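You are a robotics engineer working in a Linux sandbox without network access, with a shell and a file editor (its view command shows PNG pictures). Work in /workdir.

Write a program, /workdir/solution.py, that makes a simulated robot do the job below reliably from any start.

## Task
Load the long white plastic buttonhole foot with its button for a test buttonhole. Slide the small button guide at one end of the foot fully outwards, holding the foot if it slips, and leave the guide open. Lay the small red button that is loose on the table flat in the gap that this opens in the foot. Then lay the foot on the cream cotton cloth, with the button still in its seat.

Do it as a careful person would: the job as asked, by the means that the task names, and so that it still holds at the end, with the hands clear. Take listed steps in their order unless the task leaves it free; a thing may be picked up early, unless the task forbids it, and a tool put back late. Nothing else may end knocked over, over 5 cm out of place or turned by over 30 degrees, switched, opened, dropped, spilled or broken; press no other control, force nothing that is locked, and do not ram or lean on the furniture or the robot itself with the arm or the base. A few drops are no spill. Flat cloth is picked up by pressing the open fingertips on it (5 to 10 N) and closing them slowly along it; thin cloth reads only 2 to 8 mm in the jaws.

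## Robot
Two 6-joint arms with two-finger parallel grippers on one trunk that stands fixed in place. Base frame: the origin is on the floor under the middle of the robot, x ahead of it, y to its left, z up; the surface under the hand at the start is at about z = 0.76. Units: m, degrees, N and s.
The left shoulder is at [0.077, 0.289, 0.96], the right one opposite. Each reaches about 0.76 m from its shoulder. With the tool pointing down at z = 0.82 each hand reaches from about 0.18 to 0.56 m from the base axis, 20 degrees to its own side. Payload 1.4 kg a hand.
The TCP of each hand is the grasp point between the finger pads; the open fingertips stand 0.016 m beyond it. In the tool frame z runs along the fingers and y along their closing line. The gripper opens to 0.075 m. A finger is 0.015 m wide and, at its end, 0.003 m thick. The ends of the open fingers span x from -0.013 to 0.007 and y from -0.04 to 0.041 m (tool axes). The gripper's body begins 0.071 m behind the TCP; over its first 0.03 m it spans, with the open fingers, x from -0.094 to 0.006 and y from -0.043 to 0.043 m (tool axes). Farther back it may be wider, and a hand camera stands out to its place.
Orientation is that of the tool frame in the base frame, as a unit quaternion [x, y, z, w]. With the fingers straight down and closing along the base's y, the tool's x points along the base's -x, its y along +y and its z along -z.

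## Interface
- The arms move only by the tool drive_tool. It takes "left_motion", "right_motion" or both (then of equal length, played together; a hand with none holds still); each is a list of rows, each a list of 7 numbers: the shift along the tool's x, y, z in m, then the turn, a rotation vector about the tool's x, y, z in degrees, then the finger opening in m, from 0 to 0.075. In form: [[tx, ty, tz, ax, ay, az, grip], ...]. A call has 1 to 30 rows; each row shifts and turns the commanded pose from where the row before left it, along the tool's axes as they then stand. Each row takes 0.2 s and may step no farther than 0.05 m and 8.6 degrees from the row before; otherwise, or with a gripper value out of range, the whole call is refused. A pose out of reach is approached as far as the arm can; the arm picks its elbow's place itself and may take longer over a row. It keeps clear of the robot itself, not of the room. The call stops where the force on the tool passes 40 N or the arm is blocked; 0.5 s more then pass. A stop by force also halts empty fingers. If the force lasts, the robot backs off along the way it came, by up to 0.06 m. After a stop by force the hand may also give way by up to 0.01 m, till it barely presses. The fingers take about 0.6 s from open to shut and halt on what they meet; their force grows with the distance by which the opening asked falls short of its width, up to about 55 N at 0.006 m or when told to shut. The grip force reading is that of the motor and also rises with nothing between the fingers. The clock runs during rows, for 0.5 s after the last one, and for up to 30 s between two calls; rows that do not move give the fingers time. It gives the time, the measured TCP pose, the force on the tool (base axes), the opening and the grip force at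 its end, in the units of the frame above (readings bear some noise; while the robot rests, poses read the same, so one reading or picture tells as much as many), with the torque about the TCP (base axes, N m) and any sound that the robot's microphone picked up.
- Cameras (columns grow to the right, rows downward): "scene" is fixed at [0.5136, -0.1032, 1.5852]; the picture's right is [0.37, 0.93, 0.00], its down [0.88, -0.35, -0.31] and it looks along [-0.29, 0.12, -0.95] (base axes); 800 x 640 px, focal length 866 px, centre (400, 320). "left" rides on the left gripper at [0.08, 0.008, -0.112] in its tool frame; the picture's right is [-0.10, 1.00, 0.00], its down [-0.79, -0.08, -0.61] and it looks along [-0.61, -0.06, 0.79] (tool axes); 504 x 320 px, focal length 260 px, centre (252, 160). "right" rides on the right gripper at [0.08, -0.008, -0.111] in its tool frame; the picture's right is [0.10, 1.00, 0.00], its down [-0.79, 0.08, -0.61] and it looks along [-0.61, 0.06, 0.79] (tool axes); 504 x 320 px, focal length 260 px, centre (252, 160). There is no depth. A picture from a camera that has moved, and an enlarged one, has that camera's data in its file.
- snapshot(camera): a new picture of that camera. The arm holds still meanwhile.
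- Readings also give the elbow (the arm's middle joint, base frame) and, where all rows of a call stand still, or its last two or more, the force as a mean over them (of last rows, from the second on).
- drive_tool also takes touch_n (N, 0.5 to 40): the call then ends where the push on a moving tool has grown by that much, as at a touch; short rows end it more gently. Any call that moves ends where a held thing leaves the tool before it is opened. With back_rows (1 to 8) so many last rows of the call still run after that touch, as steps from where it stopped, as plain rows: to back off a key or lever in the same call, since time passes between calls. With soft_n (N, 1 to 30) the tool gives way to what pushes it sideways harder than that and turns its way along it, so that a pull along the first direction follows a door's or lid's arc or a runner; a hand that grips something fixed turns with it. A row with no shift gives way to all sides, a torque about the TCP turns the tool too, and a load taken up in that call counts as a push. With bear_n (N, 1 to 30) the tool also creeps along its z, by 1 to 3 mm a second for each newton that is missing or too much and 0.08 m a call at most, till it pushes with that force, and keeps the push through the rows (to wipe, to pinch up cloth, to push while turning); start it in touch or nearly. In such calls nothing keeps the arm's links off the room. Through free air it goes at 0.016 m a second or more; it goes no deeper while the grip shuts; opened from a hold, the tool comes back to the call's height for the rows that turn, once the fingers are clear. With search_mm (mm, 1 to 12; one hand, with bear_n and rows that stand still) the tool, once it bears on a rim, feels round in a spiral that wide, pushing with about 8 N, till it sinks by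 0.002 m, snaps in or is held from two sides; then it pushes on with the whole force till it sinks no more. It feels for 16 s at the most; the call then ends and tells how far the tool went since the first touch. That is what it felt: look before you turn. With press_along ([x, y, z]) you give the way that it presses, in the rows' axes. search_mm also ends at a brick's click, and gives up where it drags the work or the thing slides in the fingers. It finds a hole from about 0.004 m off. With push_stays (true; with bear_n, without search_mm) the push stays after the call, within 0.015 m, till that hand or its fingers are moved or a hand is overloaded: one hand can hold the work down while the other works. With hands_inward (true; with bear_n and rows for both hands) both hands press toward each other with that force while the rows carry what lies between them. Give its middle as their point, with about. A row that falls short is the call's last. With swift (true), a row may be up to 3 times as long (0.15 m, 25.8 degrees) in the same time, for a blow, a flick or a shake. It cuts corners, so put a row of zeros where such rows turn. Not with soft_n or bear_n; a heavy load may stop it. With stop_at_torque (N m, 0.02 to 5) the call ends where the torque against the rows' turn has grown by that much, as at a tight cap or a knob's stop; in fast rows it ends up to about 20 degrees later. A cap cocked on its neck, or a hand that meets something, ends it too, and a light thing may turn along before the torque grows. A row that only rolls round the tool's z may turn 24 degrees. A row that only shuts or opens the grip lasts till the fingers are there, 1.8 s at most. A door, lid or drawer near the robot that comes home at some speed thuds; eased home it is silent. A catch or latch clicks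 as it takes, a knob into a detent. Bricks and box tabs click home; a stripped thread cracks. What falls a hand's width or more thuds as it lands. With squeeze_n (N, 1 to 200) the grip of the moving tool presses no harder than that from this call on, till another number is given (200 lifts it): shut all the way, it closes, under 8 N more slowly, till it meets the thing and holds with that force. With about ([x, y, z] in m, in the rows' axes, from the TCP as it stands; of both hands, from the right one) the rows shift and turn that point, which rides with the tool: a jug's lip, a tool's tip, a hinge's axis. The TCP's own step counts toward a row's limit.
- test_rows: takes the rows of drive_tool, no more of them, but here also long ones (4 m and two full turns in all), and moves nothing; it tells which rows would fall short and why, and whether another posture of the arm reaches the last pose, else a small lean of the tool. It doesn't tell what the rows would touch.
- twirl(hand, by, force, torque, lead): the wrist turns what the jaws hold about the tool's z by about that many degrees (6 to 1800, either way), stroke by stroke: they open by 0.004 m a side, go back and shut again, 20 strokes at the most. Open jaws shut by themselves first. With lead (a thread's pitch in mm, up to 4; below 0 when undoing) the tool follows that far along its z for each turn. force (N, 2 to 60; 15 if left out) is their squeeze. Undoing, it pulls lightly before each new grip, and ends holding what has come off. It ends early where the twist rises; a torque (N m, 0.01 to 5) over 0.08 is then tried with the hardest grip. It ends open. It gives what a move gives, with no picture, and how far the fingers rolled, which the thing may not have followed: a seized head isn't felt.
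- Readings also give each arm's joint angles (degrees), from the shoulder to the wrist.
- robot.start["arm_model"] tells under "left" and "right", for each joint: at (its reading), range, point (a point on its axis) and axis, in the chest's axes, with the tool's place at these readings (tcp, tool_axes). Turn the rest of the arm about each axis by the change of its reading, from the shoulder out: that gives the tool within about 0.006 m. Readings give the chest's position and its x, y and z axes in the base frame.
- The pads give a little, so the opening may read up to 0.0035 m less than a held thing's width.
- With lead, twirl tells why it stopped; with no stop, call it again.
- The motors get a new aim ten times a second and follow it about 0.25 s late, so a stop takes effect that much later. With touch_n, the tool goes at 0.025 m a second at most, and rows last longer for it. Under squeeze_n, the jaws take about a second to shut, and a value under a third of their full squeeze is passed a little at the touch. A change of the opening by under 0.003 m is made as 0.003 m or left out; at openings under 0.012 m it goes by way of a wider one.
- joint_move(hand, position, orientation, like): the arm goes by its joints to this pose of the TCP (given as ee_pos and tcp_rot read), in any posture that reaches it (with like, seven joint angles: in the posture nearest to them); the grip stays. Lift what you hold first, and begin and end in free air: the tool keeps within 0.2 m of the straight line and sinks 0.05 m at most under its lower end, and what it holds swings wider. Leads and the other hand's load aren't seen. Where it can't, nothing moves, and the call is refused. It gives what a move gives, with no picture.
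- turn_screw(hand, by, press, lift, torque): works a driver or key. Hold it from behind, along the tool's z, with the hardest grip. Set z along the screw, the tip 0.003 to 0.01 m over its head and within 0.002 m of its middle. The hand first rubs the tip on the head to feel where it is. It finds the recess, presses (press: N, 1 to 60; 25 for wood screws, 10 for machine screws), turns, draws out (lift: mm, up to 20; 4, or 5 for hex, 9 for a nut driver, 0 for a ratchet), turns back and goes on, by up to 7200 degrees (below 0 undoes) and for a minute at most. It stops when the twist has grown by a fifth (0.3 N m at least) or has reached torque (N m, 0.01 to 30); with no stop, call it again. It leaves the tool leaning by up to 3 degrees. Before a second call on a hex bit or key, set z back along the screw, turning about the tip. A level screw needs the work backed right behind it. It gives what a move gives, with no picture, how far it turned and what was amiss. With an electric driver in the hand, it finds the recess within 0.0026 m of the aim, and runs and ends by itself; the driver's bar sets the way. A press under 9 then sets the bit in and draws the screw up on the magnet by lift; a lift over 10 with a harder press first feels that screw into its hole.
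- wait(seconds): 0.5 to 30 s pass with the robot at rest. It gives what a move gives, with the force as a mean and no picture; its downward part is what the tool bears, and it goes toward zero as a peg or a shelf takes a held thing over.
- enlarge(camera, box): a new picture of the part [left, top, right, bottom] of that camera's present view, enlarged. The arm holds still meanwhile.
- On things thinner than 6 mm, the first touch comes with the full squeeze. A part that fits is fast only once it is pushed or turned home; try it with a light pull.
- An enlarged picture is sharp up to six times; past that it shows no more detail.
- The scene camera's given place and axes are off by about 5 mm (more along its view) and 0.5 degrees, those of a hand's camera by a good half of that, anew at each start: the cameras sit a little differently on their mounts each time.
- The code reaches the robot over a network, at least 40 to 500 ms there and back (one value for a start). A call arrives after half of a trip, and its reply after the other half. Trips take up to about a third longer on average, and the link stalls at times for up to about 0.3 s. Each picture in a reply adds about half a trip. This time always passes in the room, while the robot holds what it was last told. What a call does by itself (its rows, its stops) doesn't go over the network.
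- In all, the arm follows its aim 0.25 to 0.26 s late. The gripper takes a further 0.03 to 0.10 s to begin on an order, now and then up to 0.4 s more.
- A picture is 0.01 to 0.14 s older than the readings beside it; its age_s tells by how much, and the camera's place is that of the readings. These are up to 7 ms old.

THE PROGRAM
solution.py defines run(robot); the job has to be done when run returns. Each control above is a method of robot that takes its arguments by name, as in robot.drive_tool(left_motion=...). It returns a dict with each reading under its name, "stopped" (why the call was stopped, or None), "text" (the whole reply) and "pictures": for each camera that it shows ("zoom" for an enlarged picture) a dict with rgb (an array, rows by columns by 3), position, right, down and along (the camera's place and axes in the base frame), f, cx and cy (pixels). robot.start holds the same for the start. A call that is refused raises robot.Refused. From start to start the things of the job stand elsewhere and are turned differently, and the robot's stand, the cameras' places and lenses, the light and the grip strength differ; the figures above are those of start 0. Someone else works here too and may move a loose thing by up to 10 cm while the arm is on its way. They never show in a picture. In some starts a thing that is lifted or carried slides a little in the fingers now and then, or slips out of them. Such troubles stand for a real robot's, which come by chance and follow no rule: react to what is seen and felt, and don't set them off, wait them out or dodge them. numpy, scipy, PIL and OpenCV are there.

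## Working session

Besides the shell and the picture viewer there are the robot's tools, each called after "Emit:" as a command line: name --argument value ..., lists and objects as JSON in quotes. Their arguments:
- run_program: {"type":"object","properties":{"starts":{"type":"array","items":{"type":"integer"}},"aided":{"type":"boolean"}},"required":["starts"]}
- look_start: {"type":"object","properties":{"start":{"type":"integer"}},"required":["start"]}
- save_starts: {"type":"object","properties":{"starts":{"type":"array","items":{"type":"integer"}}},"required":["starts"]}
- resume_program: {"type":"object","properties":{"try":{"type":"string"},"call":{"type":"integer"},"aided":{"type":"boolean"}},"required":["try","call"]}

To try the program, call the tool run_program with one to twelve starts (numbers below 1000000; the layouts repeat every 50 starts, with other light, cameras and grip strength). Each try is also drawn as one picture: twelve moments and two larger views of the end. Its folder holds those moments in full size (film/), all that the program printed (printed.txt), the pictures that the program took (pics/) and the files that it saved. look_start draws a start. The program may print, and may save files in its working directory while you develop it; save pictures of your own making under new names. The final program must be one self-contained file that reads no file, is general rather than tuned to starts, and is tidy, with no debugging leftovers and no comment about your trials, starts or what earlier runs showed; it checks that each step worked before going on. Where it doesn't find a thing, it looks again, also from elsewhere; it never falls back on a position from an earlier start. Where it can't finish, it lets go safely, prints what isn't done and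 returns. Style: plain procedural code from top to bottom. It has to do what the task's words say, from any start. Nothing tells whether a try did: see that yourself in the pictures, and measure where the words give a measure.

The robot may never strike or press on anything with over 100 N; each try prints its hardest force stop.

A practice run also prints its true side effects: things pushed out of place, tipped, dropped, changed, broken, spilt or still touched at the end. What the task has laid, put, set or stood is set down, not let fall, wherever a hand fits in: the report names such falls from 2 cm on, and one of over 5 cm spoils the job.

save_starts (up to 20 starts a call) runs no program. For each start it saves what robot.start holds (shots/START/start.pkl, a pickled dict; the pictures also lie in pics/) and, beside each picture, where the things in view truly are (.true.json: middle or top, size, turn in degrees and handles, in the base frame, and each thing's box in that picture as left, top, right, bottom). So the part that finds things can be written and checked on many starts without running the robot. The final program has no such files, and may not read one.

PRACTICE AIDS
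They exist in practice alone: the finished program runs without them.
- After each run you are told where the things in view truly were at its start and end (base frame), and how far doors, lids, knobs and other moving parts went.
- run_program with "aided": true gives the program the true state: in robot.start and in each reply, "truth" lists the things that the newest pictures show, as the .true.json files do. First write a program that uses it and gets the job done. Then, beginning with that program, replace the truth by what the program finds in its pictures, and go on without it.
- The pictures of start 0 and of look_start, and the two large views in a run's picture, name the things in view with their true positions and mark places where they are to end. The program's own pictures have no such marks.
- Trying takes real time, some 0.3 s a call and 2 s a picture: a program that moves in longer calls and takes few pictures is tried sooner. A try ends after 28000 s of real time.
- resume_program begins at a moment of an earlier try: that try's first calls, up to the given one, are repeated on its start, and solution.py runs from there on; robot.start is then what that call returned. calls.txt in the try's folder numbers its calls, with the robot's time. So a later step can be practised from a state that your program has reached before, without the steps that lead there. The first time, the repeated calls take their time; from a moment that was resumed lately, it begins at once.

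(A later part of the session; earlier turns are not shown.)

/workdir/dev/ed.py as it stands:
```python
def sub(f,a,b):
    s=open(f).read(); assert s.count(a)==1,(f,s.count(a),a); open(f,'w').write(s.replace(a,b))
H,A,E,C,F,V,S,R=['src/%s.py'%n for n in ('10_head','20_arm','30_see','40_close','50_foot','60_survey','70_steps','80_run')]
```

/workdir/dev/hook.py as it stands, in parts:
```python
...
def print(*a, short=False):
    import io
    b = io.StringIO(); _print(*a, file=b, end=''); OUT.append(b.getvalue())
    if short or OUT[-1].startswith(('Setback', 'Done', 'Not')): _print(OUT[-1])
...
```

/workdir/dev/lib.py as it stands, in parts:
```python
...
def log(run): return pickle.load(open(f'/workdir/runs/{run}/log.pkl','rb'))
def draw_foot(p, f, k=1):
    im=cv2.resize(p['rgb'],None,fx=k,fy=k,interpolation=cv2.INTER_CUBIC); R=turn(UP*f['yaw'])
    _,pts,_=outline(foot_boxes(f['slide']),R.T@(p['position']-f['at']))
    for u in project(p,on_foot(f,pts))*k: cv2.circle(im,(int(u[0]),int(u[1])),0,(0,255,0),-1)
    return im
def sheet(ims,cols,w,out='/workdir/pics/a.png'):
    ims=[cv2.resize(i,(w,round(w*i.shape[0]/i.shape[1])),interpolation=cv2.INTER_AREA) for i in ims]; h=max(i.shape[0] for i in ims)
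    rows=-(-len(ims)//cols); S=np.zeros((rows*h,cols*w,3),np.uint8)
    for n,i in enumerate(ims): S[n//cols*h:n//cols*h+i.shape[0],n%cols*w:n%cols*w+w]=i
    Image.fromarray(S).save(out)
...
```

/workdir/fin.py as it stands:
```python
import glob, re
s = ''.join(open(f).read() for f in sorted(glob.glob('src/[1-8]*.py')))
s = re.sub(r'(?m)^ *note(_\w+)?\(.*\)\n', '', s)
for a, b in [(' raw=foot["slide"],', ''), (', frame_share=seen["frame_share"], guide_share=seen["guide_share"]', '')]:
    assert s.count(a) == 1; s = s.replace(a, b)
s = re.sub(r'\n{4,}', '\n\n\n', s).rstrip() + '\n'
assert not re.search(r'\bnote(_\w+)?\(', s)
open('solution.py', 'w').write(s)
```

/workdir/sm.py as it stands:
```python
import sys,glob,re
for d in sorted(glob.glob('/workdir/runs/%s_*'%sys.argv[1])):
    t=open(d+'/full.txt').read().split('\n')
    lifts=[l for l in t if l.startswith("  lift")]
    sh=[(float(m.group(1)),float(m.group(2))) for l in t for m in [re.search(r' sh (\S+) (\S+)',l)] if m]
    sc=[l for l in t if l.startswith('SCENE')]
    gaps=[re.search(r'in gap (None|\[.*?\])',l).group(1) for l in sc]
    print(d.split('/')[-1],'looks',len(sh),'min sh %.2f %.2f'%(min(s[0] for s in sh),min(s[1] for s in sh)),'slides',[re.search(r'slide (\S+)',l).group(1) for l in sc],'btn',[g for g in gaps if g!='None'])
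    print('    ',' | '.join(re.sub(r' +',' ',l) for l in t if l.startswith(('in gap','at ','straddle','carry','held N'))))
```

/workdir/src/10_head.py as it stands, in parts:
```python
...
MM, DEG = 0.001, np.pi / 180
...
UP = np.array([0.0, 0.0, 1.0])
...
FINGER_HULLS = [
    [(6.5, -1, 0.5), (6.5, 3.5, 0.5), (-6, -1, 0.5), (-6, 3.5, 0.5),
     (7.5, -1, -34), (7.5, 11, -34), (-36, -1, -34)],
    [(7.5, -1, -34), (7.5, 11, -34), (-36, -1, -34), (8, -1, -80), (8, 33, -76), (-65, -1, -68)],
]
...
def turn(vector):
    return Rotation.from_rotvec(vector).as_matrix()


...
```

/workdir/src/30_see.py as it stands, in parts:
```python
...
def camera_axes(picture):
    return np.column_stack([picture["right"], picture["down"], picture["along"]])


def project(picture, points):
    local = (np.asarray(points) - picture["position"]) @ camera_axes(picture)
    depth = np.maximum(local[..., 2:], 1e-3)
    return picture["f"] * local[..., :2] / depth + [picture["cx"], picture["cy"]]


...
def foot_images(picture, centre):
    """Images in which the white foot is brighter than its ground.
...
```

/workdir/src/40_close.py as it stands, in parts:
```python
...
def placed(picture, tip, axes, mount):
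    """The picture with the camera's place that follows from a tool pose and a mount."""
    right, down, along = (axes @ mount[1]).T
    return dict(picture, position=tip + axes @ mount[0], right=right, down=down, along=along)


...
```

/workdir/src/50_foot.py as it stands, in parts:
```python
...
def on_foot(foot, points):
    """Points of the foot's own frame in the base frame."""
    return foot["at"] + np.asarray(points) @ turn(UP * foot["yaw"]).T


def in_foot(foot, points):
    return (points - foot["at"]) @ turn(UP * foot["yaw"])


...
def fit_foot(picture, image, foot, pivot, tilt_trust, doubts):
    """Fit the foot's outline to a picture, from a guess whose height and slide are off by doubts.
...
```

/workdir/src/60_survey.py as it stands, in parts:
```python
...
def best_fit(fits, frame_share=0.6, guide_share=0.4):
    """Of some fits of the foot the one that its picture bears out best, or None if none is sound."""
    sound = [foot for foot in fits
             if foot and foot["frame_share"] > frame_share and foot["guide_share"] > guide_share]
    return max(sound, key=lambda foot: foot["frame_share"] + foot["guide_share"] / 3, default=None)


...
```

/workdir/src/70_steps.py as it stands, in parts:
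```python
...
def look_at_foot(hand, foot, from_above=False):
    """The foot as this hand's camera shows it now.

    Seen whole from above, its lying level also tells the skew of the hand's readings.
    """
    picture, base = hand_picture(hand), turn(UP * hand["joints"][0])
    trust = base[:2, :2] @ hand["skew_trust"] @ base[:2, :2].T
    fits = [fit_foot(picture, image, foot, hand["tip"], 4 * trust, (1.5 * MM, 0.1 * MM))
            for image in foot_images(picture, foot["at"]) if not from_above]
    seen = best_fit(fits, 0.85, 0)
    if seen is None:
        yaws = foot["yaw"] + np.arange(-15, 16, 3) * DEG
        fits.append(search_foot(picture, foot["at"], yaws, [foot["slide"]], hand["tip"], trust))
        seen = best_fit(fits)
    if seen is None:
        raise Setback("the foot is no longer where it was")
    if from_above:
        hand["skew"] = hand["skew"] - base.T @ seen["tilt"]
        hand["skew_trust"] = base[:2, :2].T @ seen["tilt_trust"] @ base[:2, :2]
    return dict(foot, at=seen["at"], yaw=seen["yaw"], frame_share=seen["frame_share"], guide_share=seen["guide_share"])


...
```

View /workdir/pics/a.png

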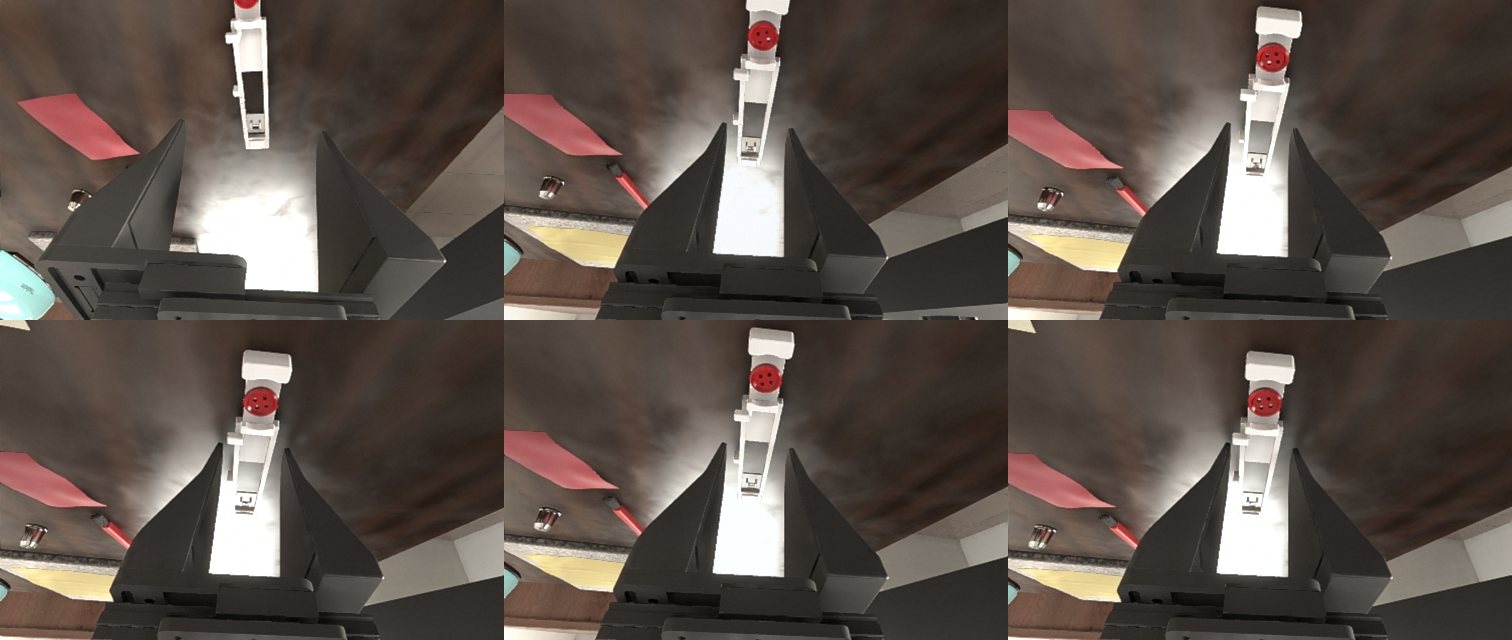

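```bash
cd /workdir && python3 sm.py 027; cat runs/026_start407/pics/152_right.json; sed -n '135,156p' runs/026_start407/calls.txt | cut -c1-200; cat > dev/glare.py <<'E'
exec(open('dev/lib.py').read())
import os
def gripper_hidden(p, gap, tip, axes):
    hidden = np.zeros(p["rgb"].shape[:2], np.uint8)
    hidden[max(0, int(p["cy"] + 0.3 * p["f"])):] = 1
    for side, hull in itertools.product((-1, 1), FINGER_HULLS):
        corners = (np.array(hull) * MM + [0, gap / 2, 0]) * [1, side, 1]
        cv2.fillConvexPoly(hidden, cv2.convexHull(np.int32(project(p, tip + corners @ axes.T))), 1)
    return hidden
L=log('027_start407')
last=None
for e in L:
    if e[0]=='pic': last=e
    if e[0]=='foot':
        h,p=last[1],last[2]
        f=e[1]; out=[]
        base=turn(UP*h['joints'][0]); trust = base[:2, :2] @ h["skew_trust"] @ base[:2, :2].T
        for th in (None,235,215,190,160):
            q=p if th is None else dict(p,hidden=p['hidden']|cv2.erode(np.uint8(p['rgb'][...,2]>th),cv2.getStructuringElement(cv2.MORPH_ELLIPSE,(9,9))))
            r=fit_foot(q,np.float32(p['rgb'][...,2]),f,h['tip'],4*trust,(1.5*MM,.1*MM))
            out.append('None' if r is None else '%.2f %.2f %s'%(r['frame_share'],r['guide_share'],in_foot(f,r['at'][None])[0]*1000))
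        print(last[4],h['name'][0],len(foot_images(p,f['at'])),' | '.join(out))
E
python3 dev/glare.py
```

```text
027_start407 looks 17 min sh 0.88 0.83 slides ['-0.2', '15.8', '15.8', '15.8', '15.9'] btn ['[66.   2.5  3. ]', '[66.1  2.   3. ]']
     in gap [ 0.3 1. -1.7] | at button [-0.2 -0.2 -0. ] | at seat [-0.6 -0.3 -1.5] | carry 20.0 0.026000000000000002 3.141592653589793 15 | straddle [ 0.7 0.1 -1.3]
{"position": [0.4185, -0.0731, 0.8582], "right": [-0.9794, -0.2015, -0.0141], "down": [-0.121, 0.5297, 0.8395], "along": [-0.1617, 0.8239, -0.5432], "f": 260.0, "cx": 252.0, "cy": 160.0, "age_s": 0.027}135 204.3 s drive_tool
136 204.4 s snapshot
137 207.0 s drive_tool
138 207.2 s snapshot
139 208.5 s drive_tool
140 209.5 s drive_tool
141 210.6 s drive_tool
142 211.6 s drive_tool
143 212.6 s drive_tool
144 213.7 s drive_tool
145 214.7 s drive_tool
146 214.8 s snapshot
147 217.6 s drive_tool
148 219.1 s drive_tool
149 220.5 s drive_tool
150 221.6 s drive_tool
151 221.7 s snapshot
152 224.0 s drive_tool
153 225.2 s drive_tool
154 230.5 s drive_tool
155 230.7 s snapshot
156 233.7 s enlarge
17 r 1 0.88 0.92 [-0.09 -0.1   0.01] | 0.88 0.92 [-0.09 -0.1   0.01] | 0.88 0.92 [-0.09 -0.1   0.01] | 0.88 0.92 [-0.09 -0.1   0.01] | 0.88 0.92 [-0.09 -0.1   0.01]
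19 r 1 0.98 0.88 [ 0.26 -0.01 -0.41] | 0.98 0.88 [ 0.26 -0.01 -0.41] | 0.98 0.88 [ 0.26 -0.01 -0.41] | 0.98 0.88 [ 0.26 -0.01 -0.41] | 0.98 0.88 [ 0.26 -0.01 -0.41]
22 r 1 0.96 0.90 [ 0.    0.02 -0.09] | 0.96 0.90 [ 0.    0.02 -0.09] | 0.96 0.90 [ 0.    0.02 -0.09] | 0.96 0.90 [ 0.    0.02 -0.09] | 0.96 0.90 [ 0.    0.02 -0.09]
28 r 2 0.98 0.90 [ 0.01 -0.03  0.1 ] | 0.98 0.90 [ 0.01 -0.03  0.1 ] | 0.98 0.90 [ 0.01 -0.03  0.1 ] | 0.98 0.90 [ 0.01 -0.03  0.1 ] | 0.98 0.90 [ 0.01 -0.03  0.1 ]
33 r 1 0.97 0.83 [ 0. -0.  0.] | 0.97 0.83 [ 0. -0.  0.] | 0.97 0.83 [ 0. -0.  0.] | 0.97 0.83 [ 0. -0.  0.] | 0.97 0.83 [ 0. -0.  0.]
56 l 2 0.96 0.96 [0.09 0.01 0.19] | 0.96 0.96 [0.09 0.01 0.19] | 0.96 0.96 [0.09 0.01 0.19] | 0.96 0.96 [0.09 0.01 0.19] | 0.96 0.96 [0.09 0.01 0.19]
58 l 1 0.93 0.90 [0.07 0.11 0.03] | 0.93 0.90 [0.07 0.11 0.03] | 0.93 0.90 [0.07 0.11 0.03] | 0.93 0.90 [0.07 0.11 0.03] | 0.93 0.90 [0.07 0.11 0.03]
69 r 1 0.89 0.94 [-0.28  0.01 -0.05] | 0.89 0.94 [-0.28  0.01 -0.05] | 0.89 0.94 [-0.28  0.01 -0.05] | 0.89 0.94 [-0.28  0.01 -0.05] | 0.89 0.94 [-0.28  0.01 -0.05]
71 r 1 0.99 0.88 [ 0.2  -0.05 -0.3 ] | 0.99 0.88 [ 0.2  -0.05 -0.3 ] | 0.99 0.88 [ 0.2  -0.05 -0.3 ] | 0.99 0.88 [ 0.2  -0.05 -0.3 ] | 0.99 0.88 [ 0.2  -0.05 -0.3 ]
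87 r 2 0.91 0.90 [-0.01 -0.   -0.03] | 0.91 0.90 [-0.01 -0.   -0.03] | 0.91 0.90 [-0.01 -0.   -0.03] | 0.91 0.90 [-0.01 -0.   -0.03] | 0.91 0.90 [-0.01 -0.   -0.03]
92 r 2 0.84 0.84 [-0.28 -0.03 -0.71] | 0.84 0.84 [-0.28 -0.03 -0.71] | 0.84 0.84 [-0.28 -0.03 -0.71] | 0.84 0.84 [-0.28 -0.03 -0.71] | 0.84 0.84 [-0.28 -0.03 -0.71]
95 r 1 0.95 0.89 [-0.14 -0.02 -0.24] | 0.95 0.89 [-0.14 -0.02 -0.24] | 0.95 0.89 [-0.14 -0.02 -0.24] | 0.95 0.89 [-0.14 -0.02 -0.24] | 0.95 0.89 [-0.14 -0.02 -0.24]
110 r 1 0.92 0.92 [-0.31  0.07 -0.01] | 0.92 0.92 [-0.31  0.07 -0.01] | 0.92 0.92 [-0.31  0.07 -0.01] | 0.92 0.92 [-0.31  0.07 -0.01] | 0.92 0.92 [-0.31  0.07 -0.01]
112 r 1 0.99 0.85 [ 0.18 -0.06 -0.27] | 0.99 0.85 [ 0.18 -0.06 -0.27] | 0.99 0.85 [ 0.18 -0.06 -0.27] | 0.99 0.85 [ 0.18 -0.06 -0.27] | 0.99 0.85 [ 0.18 -0.06 -0.27]
114 r 2 0.94 0.92 [0.05 0.   0.06] | 0.94 0.92 [0.05 0.   0.06] | 0.94 0.92 [0.05 0.   0.06] | 0.94 0.92 [0.05 0.   0.06] | 0.94 0.92 [0.06 0.01 0.06]
120 r 2 0.97 0.86 [-0.03 -0.   -0.05] | 0.97 0.86 [-0.03 -0.   -0.05] | 0.97 0.86 [-0.03 -0.   -0.05] | 0.97 0.86 [-0.04 -0.   -0.05] | 0.97 0.85 [-0.05  0.   -0.06]
125 r 2 0.95 0.90 [-0.03 -0.   -0.03] | 0.95 0.90 [-0.03 -0.   -0.03] | 0.95 0.90 [-0.03 -0.   -0.03] | 0.96 0.89 [-0.05  0.   -0.04] | 0.95 0.89 [-0.1   0.02 -0.06]
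```

```bash
cd /workdir && cat > dev/glare2.py <<'E'
exec(open('dev/lib.py').read())
L=log('027_start407')
last=None
for e in L:
    if e[0]=='pic': last=e
    if e[0]=='foot' and last[4]==125: h,p,f=last[1],last[2],e[1]
base=turn(UP*h['joints'][0]); trust = base[:2, :2] @ h["skew_trust"] @ base[:2, :2].T
ims=[]
for n in '146 152 175 180 202 229 234 260 266 290 295 316 321 343 349 365 372 394 400 420 445 468 474'.split():
    rgb=np.array(Image.open(f'runs/026_start407/pics/{n}_right.png').convert('RGB'))
    p2=dict(p,rgb=rgb); out=[]
    disc=cv2.getStructuringElement(cv2.MORPH_ELLIPSE,(9,9))
    # rough guess
    best=None
    for dx,dz in itertools.product((-8,-4,0,4,8),(0,-7,-14)):
      for dy in (-3,0,3):
        g=dict(f,at=on_foot(f,np.array([dx,dy,dz])*MM))
        q=dict(p2,hidden=p['hidden']|cv2.erode(np.uint8(rgb[...,2]>190),disc))
        if abs(dx)==8 and dy: continue
        r=fit_foot(q,np.float32(rgb[...,2]),g,h['tip'],4*trust,(4*MM,.1*MM))
        if r and (best is None or r['frame_share']+r['guide_share']>best['frame_share']+best['guide_share']): best=r
      if best and best['frame_share']>0.85 and best['guide_share']>.8: break
    g=best
    pt=placed(p2,h['tip'],turn(-g['tilt'])@np.eye(3),(p['position']-h['tip'],camera_axes(p)))
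    for th in (None,235,215,190,160):
        q=pt if th is None else dict(pt,hidden=p['hidden']|cv2.erode(np.uint8(rgb[...,2]>th),disc))
        r=fit_foot(q,np.float32(rgb[...,2]),g,h['tip'],4*trust,(1.5*MM,.1*MM))
        out.append('None' if r is None else '%.2f %.2f %s'%(r['frame_share'],r['guide_share'],np.round(in_foot(g,r['at'][None])[0]*1000,1)))
    print(n,len(foot_images(pt,g['at'])),' | '.join(out),flush=True)
    ims.append(draw_foot(pt,g,2)[:480,300:750])
    if len(ims)==10: break
sheet(ims,5,360)
E
time python3 dev/glare2.py
```

```text
146 2 0.68 0.90 [-0.1  0.1 -0.1] | 0.80 0.90 [-0.1  0.1 -0.1] | 0.82 0.91 [-0.   0.  -0.1] | 0.84 0.90 [-0.  0. -0.] | 0.87 0.90 [-0.  0. -0.]
152 2 0.58 0.87 [-0.1 -0.  -0. ] | 0.78 0.87 [-0.1 -0.  -0. ] | 0.84 0.87 [-0.  0.  0.] | 0.84 0.87 [-0.1  0.  -0. ] | 0.84 0.87 [-0. -0.  0.]
175 2 0.75 0.87 [-0.   0.1 -0.1] | 0.78 0.87 [-0.   0.1 -0.1] | 0.86 0.86 [-0.  0. -0.] | 0.90 0.86 [-0.   0.1 -0. ] | 0.88 0.86 [0. 0. 0.]
180 2 0.57 0.87 [-0.1  0.   0. ] | 0.76 0.87 [-0.1  0.   0. ] | 0.82 0.88 [-0.1  0.   0. ] | 0.85 0.88 [-0.1  0.  -0. ] | 0.85 0.88 [-0.1  0.  -0.1]
202 2 0.55 0.87 [-0.1 -0.  -0.1] | 0.75 0.87 [-0.1 -0.  -0.1] | 0.77 0.87 [-0.1 -0.  -0.1] | 0.79 0.87 [-0.1  0.  -0. ] | 0.80 0.87 [-0.2 -0.  -0.1]
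229 2 0.69 0.89 [-0.1  0.1 -0.1] | 0.74 0.89 [-0.1  0.1 -0.1] | 0.87 0.89 [-0.   0.1 -0.1] | 0.86 0.90 [ 0.  0. -0.] | 0.89 0.89 [0. 0. 0.]
234 2 0.56 0.83 [-0.1 -0.  -0. ] | 0.76 0.83 [-0.1 -0.  -0. ] | 0.80 0.83 [-0.  0. -0.] | 0.85 0.83 [-0.  0. -0.] | 0.85 0.83 [-0. -0.  0.]
260 2 0.73 0.83 [-0.1  0.1 -0.2] | 0.85 0.83 [-0.1  0.1 -0.2] | 0.88 0.84 [-0.1  0.1 -0.1] | 0.87 0.85 [-0.1  0.1 -0.1] | 0.90 0.85 [-0.   0.  -0.1]
266 2 0.58 0.86 [-0.1  0.  -0. ] | 0.69 0.86 [-0.1  0.  -0. ] | 0.80 0.86 [-0.1  0.  -0.1] | 0.81 0.86 [-0.1  0.  -0. ] | 0.82 0.85 [-0.  -0.1  0. ]
290 2 0.73 0.83 [-0.1  0.1 -0.1] | 0.76 0.83 [-0.1  0.1 -0.1] | 0.88 0.86 [-0.1  0.1 -0.1] | 0.89 0.87 [-0.   0.  -0.1] | 0.88 0.87 [0. 0. 0.]
real	0m28.174s
user	0m27.989s
sys	0m0.376s
```

View /workdir/pics/a.png

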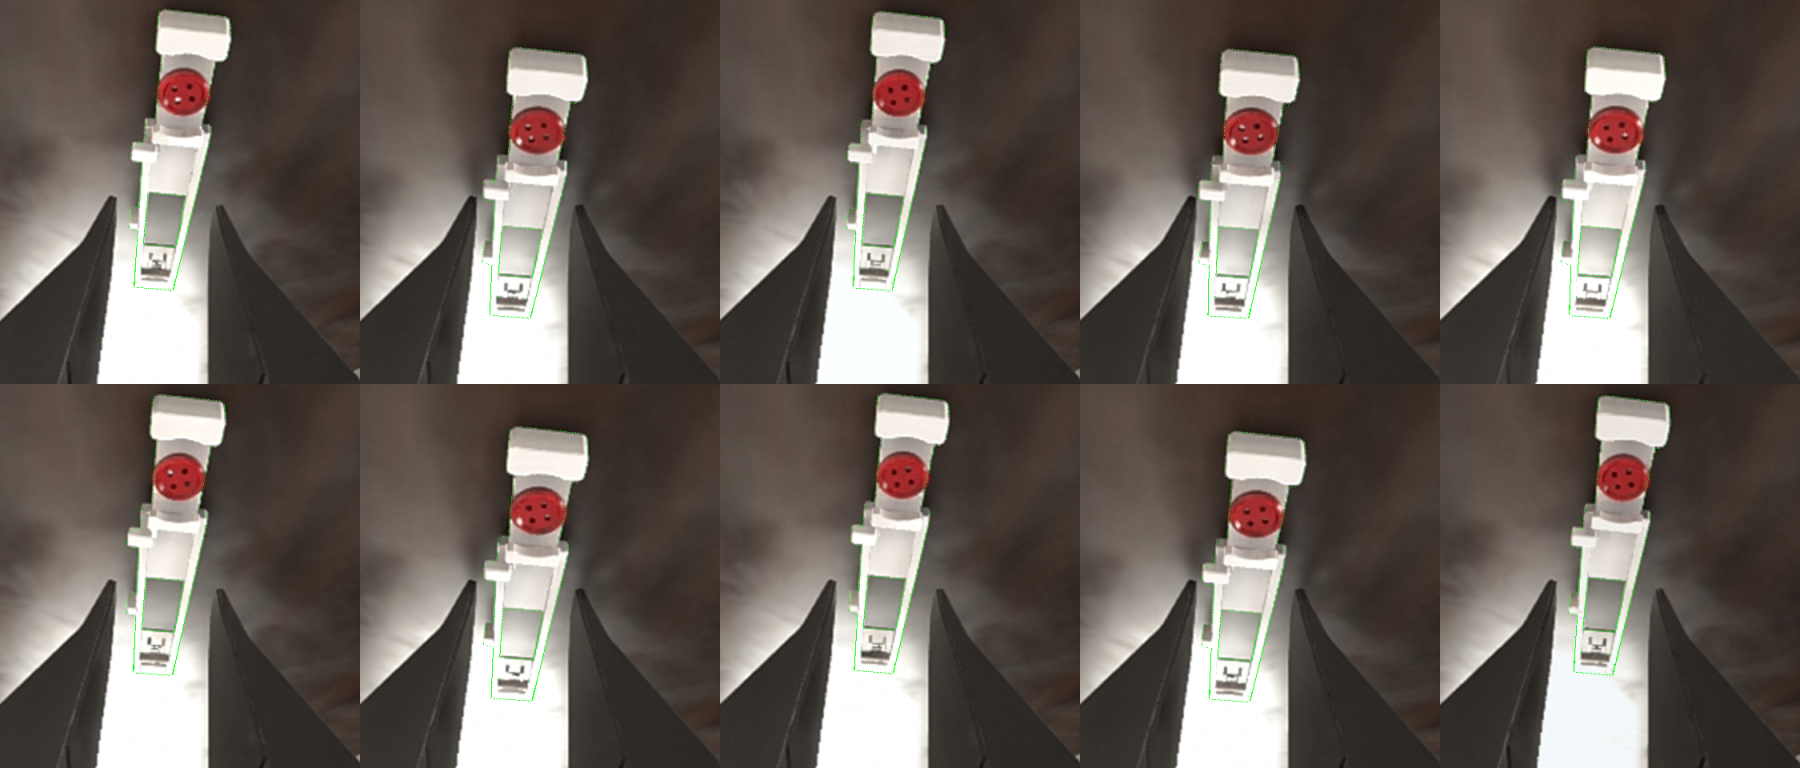

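```bash
cd /workdir && cp -r src src_bak5 && python3 - <<'E'
exec(open('dev/ed.py').read())
sub(S,'''    fits = [fit_foot(picture, image, foot, hand["tip"], 4 * trust, (1.5 * MM, 0.1 * MM))
            for image in foot_images(picture, foot["at"]) if not from_above]
''','''    # Where the table's glare is as white as the foot, the outline counts as hidden.
    glare = cv2.erode(np.uint8(picture["rgb"][..., 2] > 215), np.ones((7, 7)))
    fits = [fit_foot(dict(picture, hidden=picture["hidden"] | glare), image, foot, hand["tip"],
                     4 * trust, (1.5 * MM, 0.1 * MM))
            for image in foot_images(picture, foot["at"]) if not from_above]
''')
E
cat > dev/glare3.py <<'E'
exec(open('dev/lib.py').read())
from multiprocessing import Pool
cv2.setNumThreads(1)
def one(run):
    L=log(run); last=None; prev=None; out=[]
    for e in L:
        if e[0]=='pic': last=e
        if e[0]=='foot':
            if not e[2] and prev is not None:
                h,p=last[1],last[2]
                base=turn(UP*h['joints'][0]); trust = base[:2, :2] @ h["skew_trust"] @ base[:2, :2].T
                glare = cv2.erode(np.uint8(p["rgb"][..., 2] > 215), np.ones((7, 7)))
                rs=[]
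                for q in (p,dict(p,hidden=p['hidden']|glare)):
                    rs.append(best_fit([fit_foot(q,im,prev,h['tip'],4*trust,(1.5*MM,.1*MM)) for im in foot_images(p,prev['at'])],0,0))
                if rs[0] and rs[1]:
                    out.append((run,last[4],rs[0]['frame_share'],rs[1]['frame_share'],np.linalg.norm(rs[0]['at']-e[1]['at'])*1000,np.linalg.norm(rs[1]['at']-e[1]['at'])*1000))
                else: out.append((run,last[4],-1,-1,99,99))
            prev=e[1]
    return out
runs=[d.split('/')[-1] for d in sorted(glob.glob('runs/02[457]_*'))]
with Pool(4) as P: R=sum(P.map(one,runs),[])
A=np.array([r[2:] for r in R]); print(len(R)); print('share',np.percentile(A[:,:2],[0,5,50],axis=0)); print('dist',np.percentile(A[:,2:],[50,95,100],axis=0))
for r in R:
    if abs(r[4]-r[5])>0.3 or r[3]<0.85: print(r[:2],np.array(r[2:]))
E
time python3 dev/glare3.py
```

```text
275
share [[-1.   -1.  ]
 [ 0.74  0.74]
 [ 0.97  0.97]]
dist [[ 0.    0.  ]
 [ 3.1   3.03]
 [99.   99.  ]]
('024_start308', 65) [0.2  0.2  5.75 5.75]
('024_start309', 80) [0.77 0.77 0.   0.  ]
('024_start310', 22) [0.72 0.72 1.07 1.07]
('024_start310', 25) [0.77 0.77 0.71 0.71]
('024_start310', 27) [0.8  0.8  0.38 0.38]
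('024_start311', 22) [0.71 0.71 0.17 0.17]
('024_start315', 66) [0.69 0.71 4.65 5.06]
('024_start315', 100) [0.06 0.09 6.83 7.42]
('024_start316', 22) [0.23 0.23 5.12 5.12]
('024_start316', 70) [0.78 0.78 6.44 6.44]
('024_start316', 187) [0.81 0.81 5.94 5.94]
('024_start321', 76) [ 0.14  0.14 12.81 12.81]
('024_start321', 114) [0.75 0.75 9.41 9.41]
('024_start322', 22) [0.09 0.09 8.33 8.33]
('024_start325', 67) [0.67 0.67 5.03 5.03]
('025_start326', 87) [0.79 0.81 4.61 4.39]
('025_start329', 23) [0.69 0.69 0.13 0.13]
('025_start329', 36) [0.82 0.82 0.56 0.56]
('025_start330', 23) [0.45 0.45 9.8  9.8 ]
('025_start330', 88) [-1 -1 99 99]
('025_start336', 130) [0.23 0.23 2.45 2.45]
('025_start366', 30) [0.16 0.16 6.43 6.41]
('027_start407', 92) [0.84 0.84 0.95 0.95]
real	0m38.583s
user	1m12.859s
sys	0m2.519s
```

```bash
cd /workdir && python3 fin.py && python3 -c "
import ast,sys
s=open('solution.py').read(); ast.parse(s); print(max(map(len,s.split('\n'))), len(s.split('\n')))
import solution
" && grep -n -i -E "truth|open\(|pickle|note|debug" solution.py
```

```text
103 1338
974:    """Close the fingers on a thing of about that width, and note where it was taken from."""
1246:def is_open(foot):
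1258:    if not is_open(foot):
1296:    elif not is_open(foot):
1321:            laid = (laid and is_open(foot) and foot["button"] is not None
1324:            undone = [step for step, done in zip(STEPS, (is_open(foot), loaded, laid)) if not done]
1327:            if is_open(foot) and loaded:
```

Emit:
run_program --starts '[502,505,509,513,516,520,523,528,530,534,536,557]'

```text
start 502: the program ran to its end; ended at 333 s after 196 calls; force stops 0; side effects: none; picture: runs/028_start502/film.png
truly, at the start (base frame, m): button guide plate middle [0.326, -0.086, 0.763], slid to 0.012 (shut 0.012, open 0.028); small button middle [0.297, 0.072, 0.761], turned -149.0 degrees; button seat top [0.333, -0.093, 0.763], turned -133.0 degrees; white buttonhole foot middle [0.286, -0.048, 0.764], turned -133.0 degrees; cotton sample piece middle [0.47, -0.018, 0.76], its own corners [[0.391, 0.047, 0.761], [0.397, -0.081, 0.76], [0.544, -0.08, 0.761], [0.538, 0.047, 0.76]], 100% lying open; cloth offcut middle [0.439, 0.168, 0.761], its own corners [[0.398, 0.193, 0.76], [0.43, 0.13, 0.76], [0.479, 0.142, 0.76], [0.447, 0.205, 0.76]], 100% lying open; buttonhole foot carriage middle [0.266, -0.032, 0.762], slid to -0.0 (shut 0.0, open 0.034); lint brush middle [0.399, 0.258, 0.763], turned -78.0 degrees; small button middle [0.41, -0.122, 0.761], turned -27.0 degrees; tailors chalk middle [0.519, 0.122, 0.763], turned -64.0 degrees; zigzag presser foot middle [0.464, -0.215, 0.763], turned -90.0 degrees; spare bobbin middle [0.475, -0.275, 0.766], turned -52.0 degrees; thimble middle [0.48, 0.265, 0.771], turned -90.0 degrees; large button middle [0.515, -0.115, 0.761], turned -77.0 degrees; accessory tray middle [0.571, -0.296, 0.812], slid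 to 0.0 (shut 0.0, open 0.1); small button middle [0.591, 0.165, 0.765], turned -11.0 degrees
truly, at the end (base frame, m): button guide plate middle [0.513, -0.058, 0.764], slid to 0.028 (shut 0.012, open 0.028); small button middle [0.509, -0.055, 0.765], turned -110.0 degrees; button seat top [0.508, -0.055, 0.764], turned -131.0 degrees; white buttonhole foot middle [0.46, -0.01, 0.765], turned -131.0 degrees; cotton sample piece middle [0.47, -0.018, 0.76], its own corners [[0.392, 0.047, 0.761], [0.397, -0.08, 0.76], [0.544, -0.08, 0.761], [0.538, 0.048, 0.76]], 100% lying open; lint brush middle [0.399, 0.258, 0.763], turned -78.0 degrees; spare bobbin middle [0.475, -0.275, 0.766], turned -52.0 degrees; thimble middle [0.48, 0.265, 0.771], turned -90.0 degrees; creased cotton piece middle [0.478, 0.531, 0.773], its own corners [[0.373, 0.663, 0.774], [0.367, 0.42, 0.783], [0.567, 0.406, 0.774], [0.577, 0.649, 0.773]], 100% lying open; pressing board middle [0.475, 0.535, 0.766], turned -90.0 degrees; zigzag presser foot middle [0.464, -0.215, 0.763], turned -90.0 degrees; cloth offcut middle [0.439, 0.168, 0.761], its own corners [[0.398, 0.193, 0.76], [0.43, 0.13, 0.76], [0.479, 0.142, 0.76], [0.447, 0.205, 0.76]], 100% lying open; sewing machine middle [0.592, -0.42, 0.937], turned -90.0 degrees; accessory tray middle [0.571, -0.296, 0.812], slid to 0.0 (shut 0.0, open 0.1); small button middle [0.41, -0.122, 0.761], turned -27.0 degrees; tailors chalk middle [0.519, 0.122, 0.763], turned -64.0 degrees
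truly, parts that move: button guide plate slides from 12 (shut) to 28 (open) mm: 12 at the start, 12 to 28 on the way, 28 at the end; buttonhole foot carriage slides from 0 (shut) to 34 (open) mm: -0 at the start, -0 to 0.1 on the way, 0 at the end; accessory tray slides from 0 (shut) to 100 (open) mm: 0 at the start, 0 to 0 on the way, 0 at the end; presser foot lever turns from 0 (shut) to 55 (open) degrees: 0.8 at the start, 0.8 to 0.8 on the way, 0.8 at the end
Setback: the right arm stopped: stopped in row 1 (right hand): the held thing left the tool; the commanded pose is now the measured one
Done.

start 505: the program ran to its end; ended at 260 s after 148 calls; force stops 0; side effects: none; picture: runs/028_start505/film.png
truly, at the start (base frame, m): button guide plate middle [0.377, 0.009, 0.764], slid to 0.012 (shut 0.012, open 0.028); small button middle [0.367, 0.097, 0.761], turned 18.0 degrees; button seat top [0.385, 0.003, 0.763], turned -119.0 degrees; white buttonhole foot middle [0.329, 0.037, 0.765], turned -119.0 degrees; cotton sample piece middle [0.47, -0.018, 0.76], its own corners [[0.391, 0.047, 0.761], [0.397, -0.081, 0.76], [0.544, -0.08, 0.761], [0.538, 0.047, 0.76]], 100% lying open; small button middle [0.41, -0.122, 0.761], turned -27.0 degrees; zigzag presser foot middle [0.464, -0.215, 0.763], turned -90.0 degrees; spare bobbin middle [0.475, -0.275, 0.766], turned -52.0 degrees; large button middle [0.515, -0.115, 0.761], turned -77.0 degrees; bobbin cover latch middle [0.569, -0.321, 0.847], slid to -0.0 (shut 0.0, open 0.003); accessory tray middle [0.571, -0.296, 0.812], slid to 0.0 (shut 0.0, open 0.1); buttonhole foot carriage middle [0.306, 0.048, 0.762], slid to 0.0 (shut 0.0, open 0.034); lint brush middle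 [0.399, 0.258, 0.763], turned -78.0 degrees; cloth offcut middle [0.439, 0.168, 0.761], its own corners [[0.398, 0.193, 0.76], [0.43, 0.13, 0.76], [0.479, 0.142, 0.76], [0.447, 0.205, 0.76]], 100% lying open; thimble middle [0.48, 0.265, 0.771], turned -90.0 degrees; tailors chalk middle [0.519, 0.122, 0.763], turned -64.0 degrees
truly, at the end (base frame, m): button guide plate middle [0.509, -0.052, 0.764], slid to 0.0279 (shut 0.012, open 0.028); small button middle [0.507, -0.049, 0.765], turned 9.0 degrees; button seat top [0.505, -0.049, 0.764], turned -131.0 degrees; white buttonhole foot middle [0.456, -0.005, 0.765], turned -131.0 degrees; cotton sample piece middle [0.468, -0.019, 0.76], its own corners [[0.391, 0.046, 0.761], [0.395, -0.081, 0.76], [0.542, -0.081, 0.761], [0.538, 0.046, 0.76]], 100% lying open; lint brush middle [0.399, 0.258, 0.763], turned -78.0 degrees; spare bobbin middle [0.475, -0.275, 0.766], turned -52.0 degrees; thimble middle [0.48, 0.265, 0.771], turned -90.0 degrees; zigzag presser foot middle [0.464, -0.215, 0.763], turned -90.0 degrees; pressing board middle [0.475, 0.535, 0.766], turned -90.0 degrees; bobbin cover middle [0.573, -0.351, 0.847], turned -90.0 degrees; cloth offcut middle [0.439, 0.168, 0.761], its own corners [[0.398, 0.193, 0.76], [0.43, 0.13, 0.76], [0.479, 0.142, 0.76], [0.447, 0.205, 0.76]], 100% lying open; accessory tray middle [0.571, -0.296, 0.812], slid to 0.0 (shut 0.0, open 0.1); sewing machine middle [0.592, -0.42, 0.937], turned -90.0 degrees; small button middle [0.41, -0.122, 0.761], turned -27.0 degrees; large button middle [0.515, -0.115, 0.761], turned -77.0 degrees
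truly, parts that move: button guide plate slides from 12 (shut) to 28 (open) mm: 12 at the start, 12 to 28 on the way, 27.9 at the end; bobbin cover latch slides from 0 (shut) to 3 (open) mm: -0 at the start, -0 to -0 on the way, -0 at the end; accessory tray slides from 0 (shut) to 100 (open) mm: 0 at the start, 0 to 0 on the way, 0 at the end; buttonhole foot carriage slides from 0 (shut) to 34 (open) mm: 0 at the start, -0.1 to 0 on the way, -0 at the end
Done.

start 509: the program ran to its end; ended at 212 s after 144 calls; force stops 0; side effects: none; picture: runs/028_start509/film.png
truly, at the start (base frame, m): button guide plate middle [0.328, -0.043, 0.763], slid to 0.012 (shut 0.012, open 0.028); small button middle [0.378, 0.063, 0.761], turned -58.0 degrees; button seat top [0.317, -0.041, 0.763], turned 86.0 degrees; white buttonhole foot middle [0.382, -0.047, 0.764], turned 86.0 degrees; cotton sample piece middle [0.57, -0.018, 0.76], its own corners [[0.491, 0.047, 0.761], [0.497, -0.081, 0.76], [0.644, -0.08, 0.761], [0.638, 0.047, 0.76]], 100% lying open; lint brush middle [0.499, 0.258, 0.763], turned -78.0 degrees; cloth offcut middle [0.539, 0.167, 0.761], its own corners [[0.498, 0.193, 0.76], [0.53, 0.13, 0.76], [0.579, 0.142, 0.76], [0.547, 0.205, 0.76]], 100% lying open; buttonhole foot carriage middle [0.408, -0.047, 0.762], slid to -0.0 (shut 0.0, open 0.034); thimble middle [0.58, 0.265, 0.771], turned -90.0 degrees; small button middle [0.51, -0.122, 0.761], turned -27.0 degrees; tailors chalk middle [0.619, 0.122, 0.763], turned -64.0 degrees; zigzag presser foot middle [0.564, -0.215, 0.763], turned -90.0 degrees; small button middle [0.691, 0.165, 0.765], turned -11.0 degrees; spare bobbin middle [0.575, -0.275, 0.766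], turned -52.0 degrees; large button middle [0.694, 0.201, 0.765], turned -55.0 degrees; large button middle [0.615, -0.115, 0.761], turned -77.0 degrees
truly, at the end (base frame, m): button guide plate middle [0.527, -0.048, 0.764], slid to 0.028 (shut 0.012, open 0.028); small button middle [0.53, -0.046, 0.765], turned 16.0 degrees; button seat top [0.531, -0.044, 0.764], turned 131.0 degrees; white buttonhole foot middle [0.581, -0.002, 0.765], turned 131.0 degrees; cotton sample piece middle [0.576, -0.014, 0.761], its own corners [[0.498, 0.051, 0.761], [0.504, -0.076, 0.76], [0.649, -0.077, 0.761], [0.645, 0.051, 0.76]], 100% lying open; lint brush middle [0.499, 0.258, 0.763], turned -78.0 degrees; spare bobbin middle [0.575, -0.275, 0.766], turned -52.0 degrees; thimble middle [0.58, 0.265, 0.771], turned -90.0 degrees; zigzag presser foot middle [0.564, -0.215, 0.763], turned -90.0 degrees; pressing board middle [0.575, 0.535, 0.766], turned -90.0 degrees; cloth offcut middle [0.539, 0.167, 0.761], its own corners [[0.498, 0.193, 0.76], [0.53, 0.13, 0.76], [0.579, 0.142, 0.76], [0.547, 0.205, 0.76]], 100% lying open; small button middle [0.51, -0.122, 0.761], turned -27.0 degrees; accessory tray middle [0.671, -0.296, 0.812], slid to 0.0 (shut 0.0, open 0.1); sewing machine middle [0.692, -0.42, 0.937], turned -90.0 degrees
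truly, parts that move: button guide plate slides from 12 (shut) to 28 (open) mm: 12 at the start, 12 to 28 on the way, 28 at the end; buttonhole foot carriage slides from 0 (shut) to 34 (open) mm: -0 at the start, -0.1 to 0.1 on the way, 0 at the end; accessory tray slides from 0 (shut) to 100 (open) mm: 0 at the start, 0 to 0 on the way, 0 at the end
Done.

start 513: the program ran to its end; ended at 237 s after 147 calls; force stops 0; side effects: none; picture: runs/028_start513/film.png
truly, at the start (base frame, m): button guide plate middle [0.309, 0.08, 0.763], slid to 0.012 (shut 0.012, open 0.028); small button middle [0.333, 0.143, 0.761], turned 47.0 degrees; button seat top [0.301, 0.087, 0.763], turned 51.0 degrees; white buttonhole foot middle [0.351, 0.045, 0.764], turned 51.0 degrees; cotton sample piece middle [0.52, 0.032, 0.76], its own corners [[0.441, 0.097, 0.761], [0.447, -0.031, 0.76], [0.594, -0.03, 0.761], [0.588, 0.097, 0.76]], 100% lying open; buttonhole foot carriage middle [0.372, 0.03, 0.762], slid to -0.0 (shut 0.0, open 0.034); small button middle [0.46, -0.072, 0.761], turned -27.0 degrees; lint brush middle [0.449, 0.308, 0.763], turned -78.0 degrees; cloth offcut middle [0.489, 0.217, 0.761], its own corners [[0.448, 0.243, 0.76], [0.48, 0.18, 0.76], [0.529, 0.192, 0.76], [0.497, 0.255, 0.76]], 100% lying open; thimble middle [0.53, 0.315, 0.771], turned -90.0 degrees; tailors chalk middle [0.569, 0.172, 0.763], turned -64.0 degrees; zigzag presser foot middle [0.514, -0.165, 0.763], turned -90.0 degrees; large button middle [0.565, -0.065, 0.761], turned -77.0 degrees; spare bobbin middle [0.525, -0.225, 0.766], turned -52.0 degrees; large button middle [0.644, 0.251, 0.765], turned -55.0 degrees; small button middle [0.661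, 0.244, 0.765], turned -51.0 degrees
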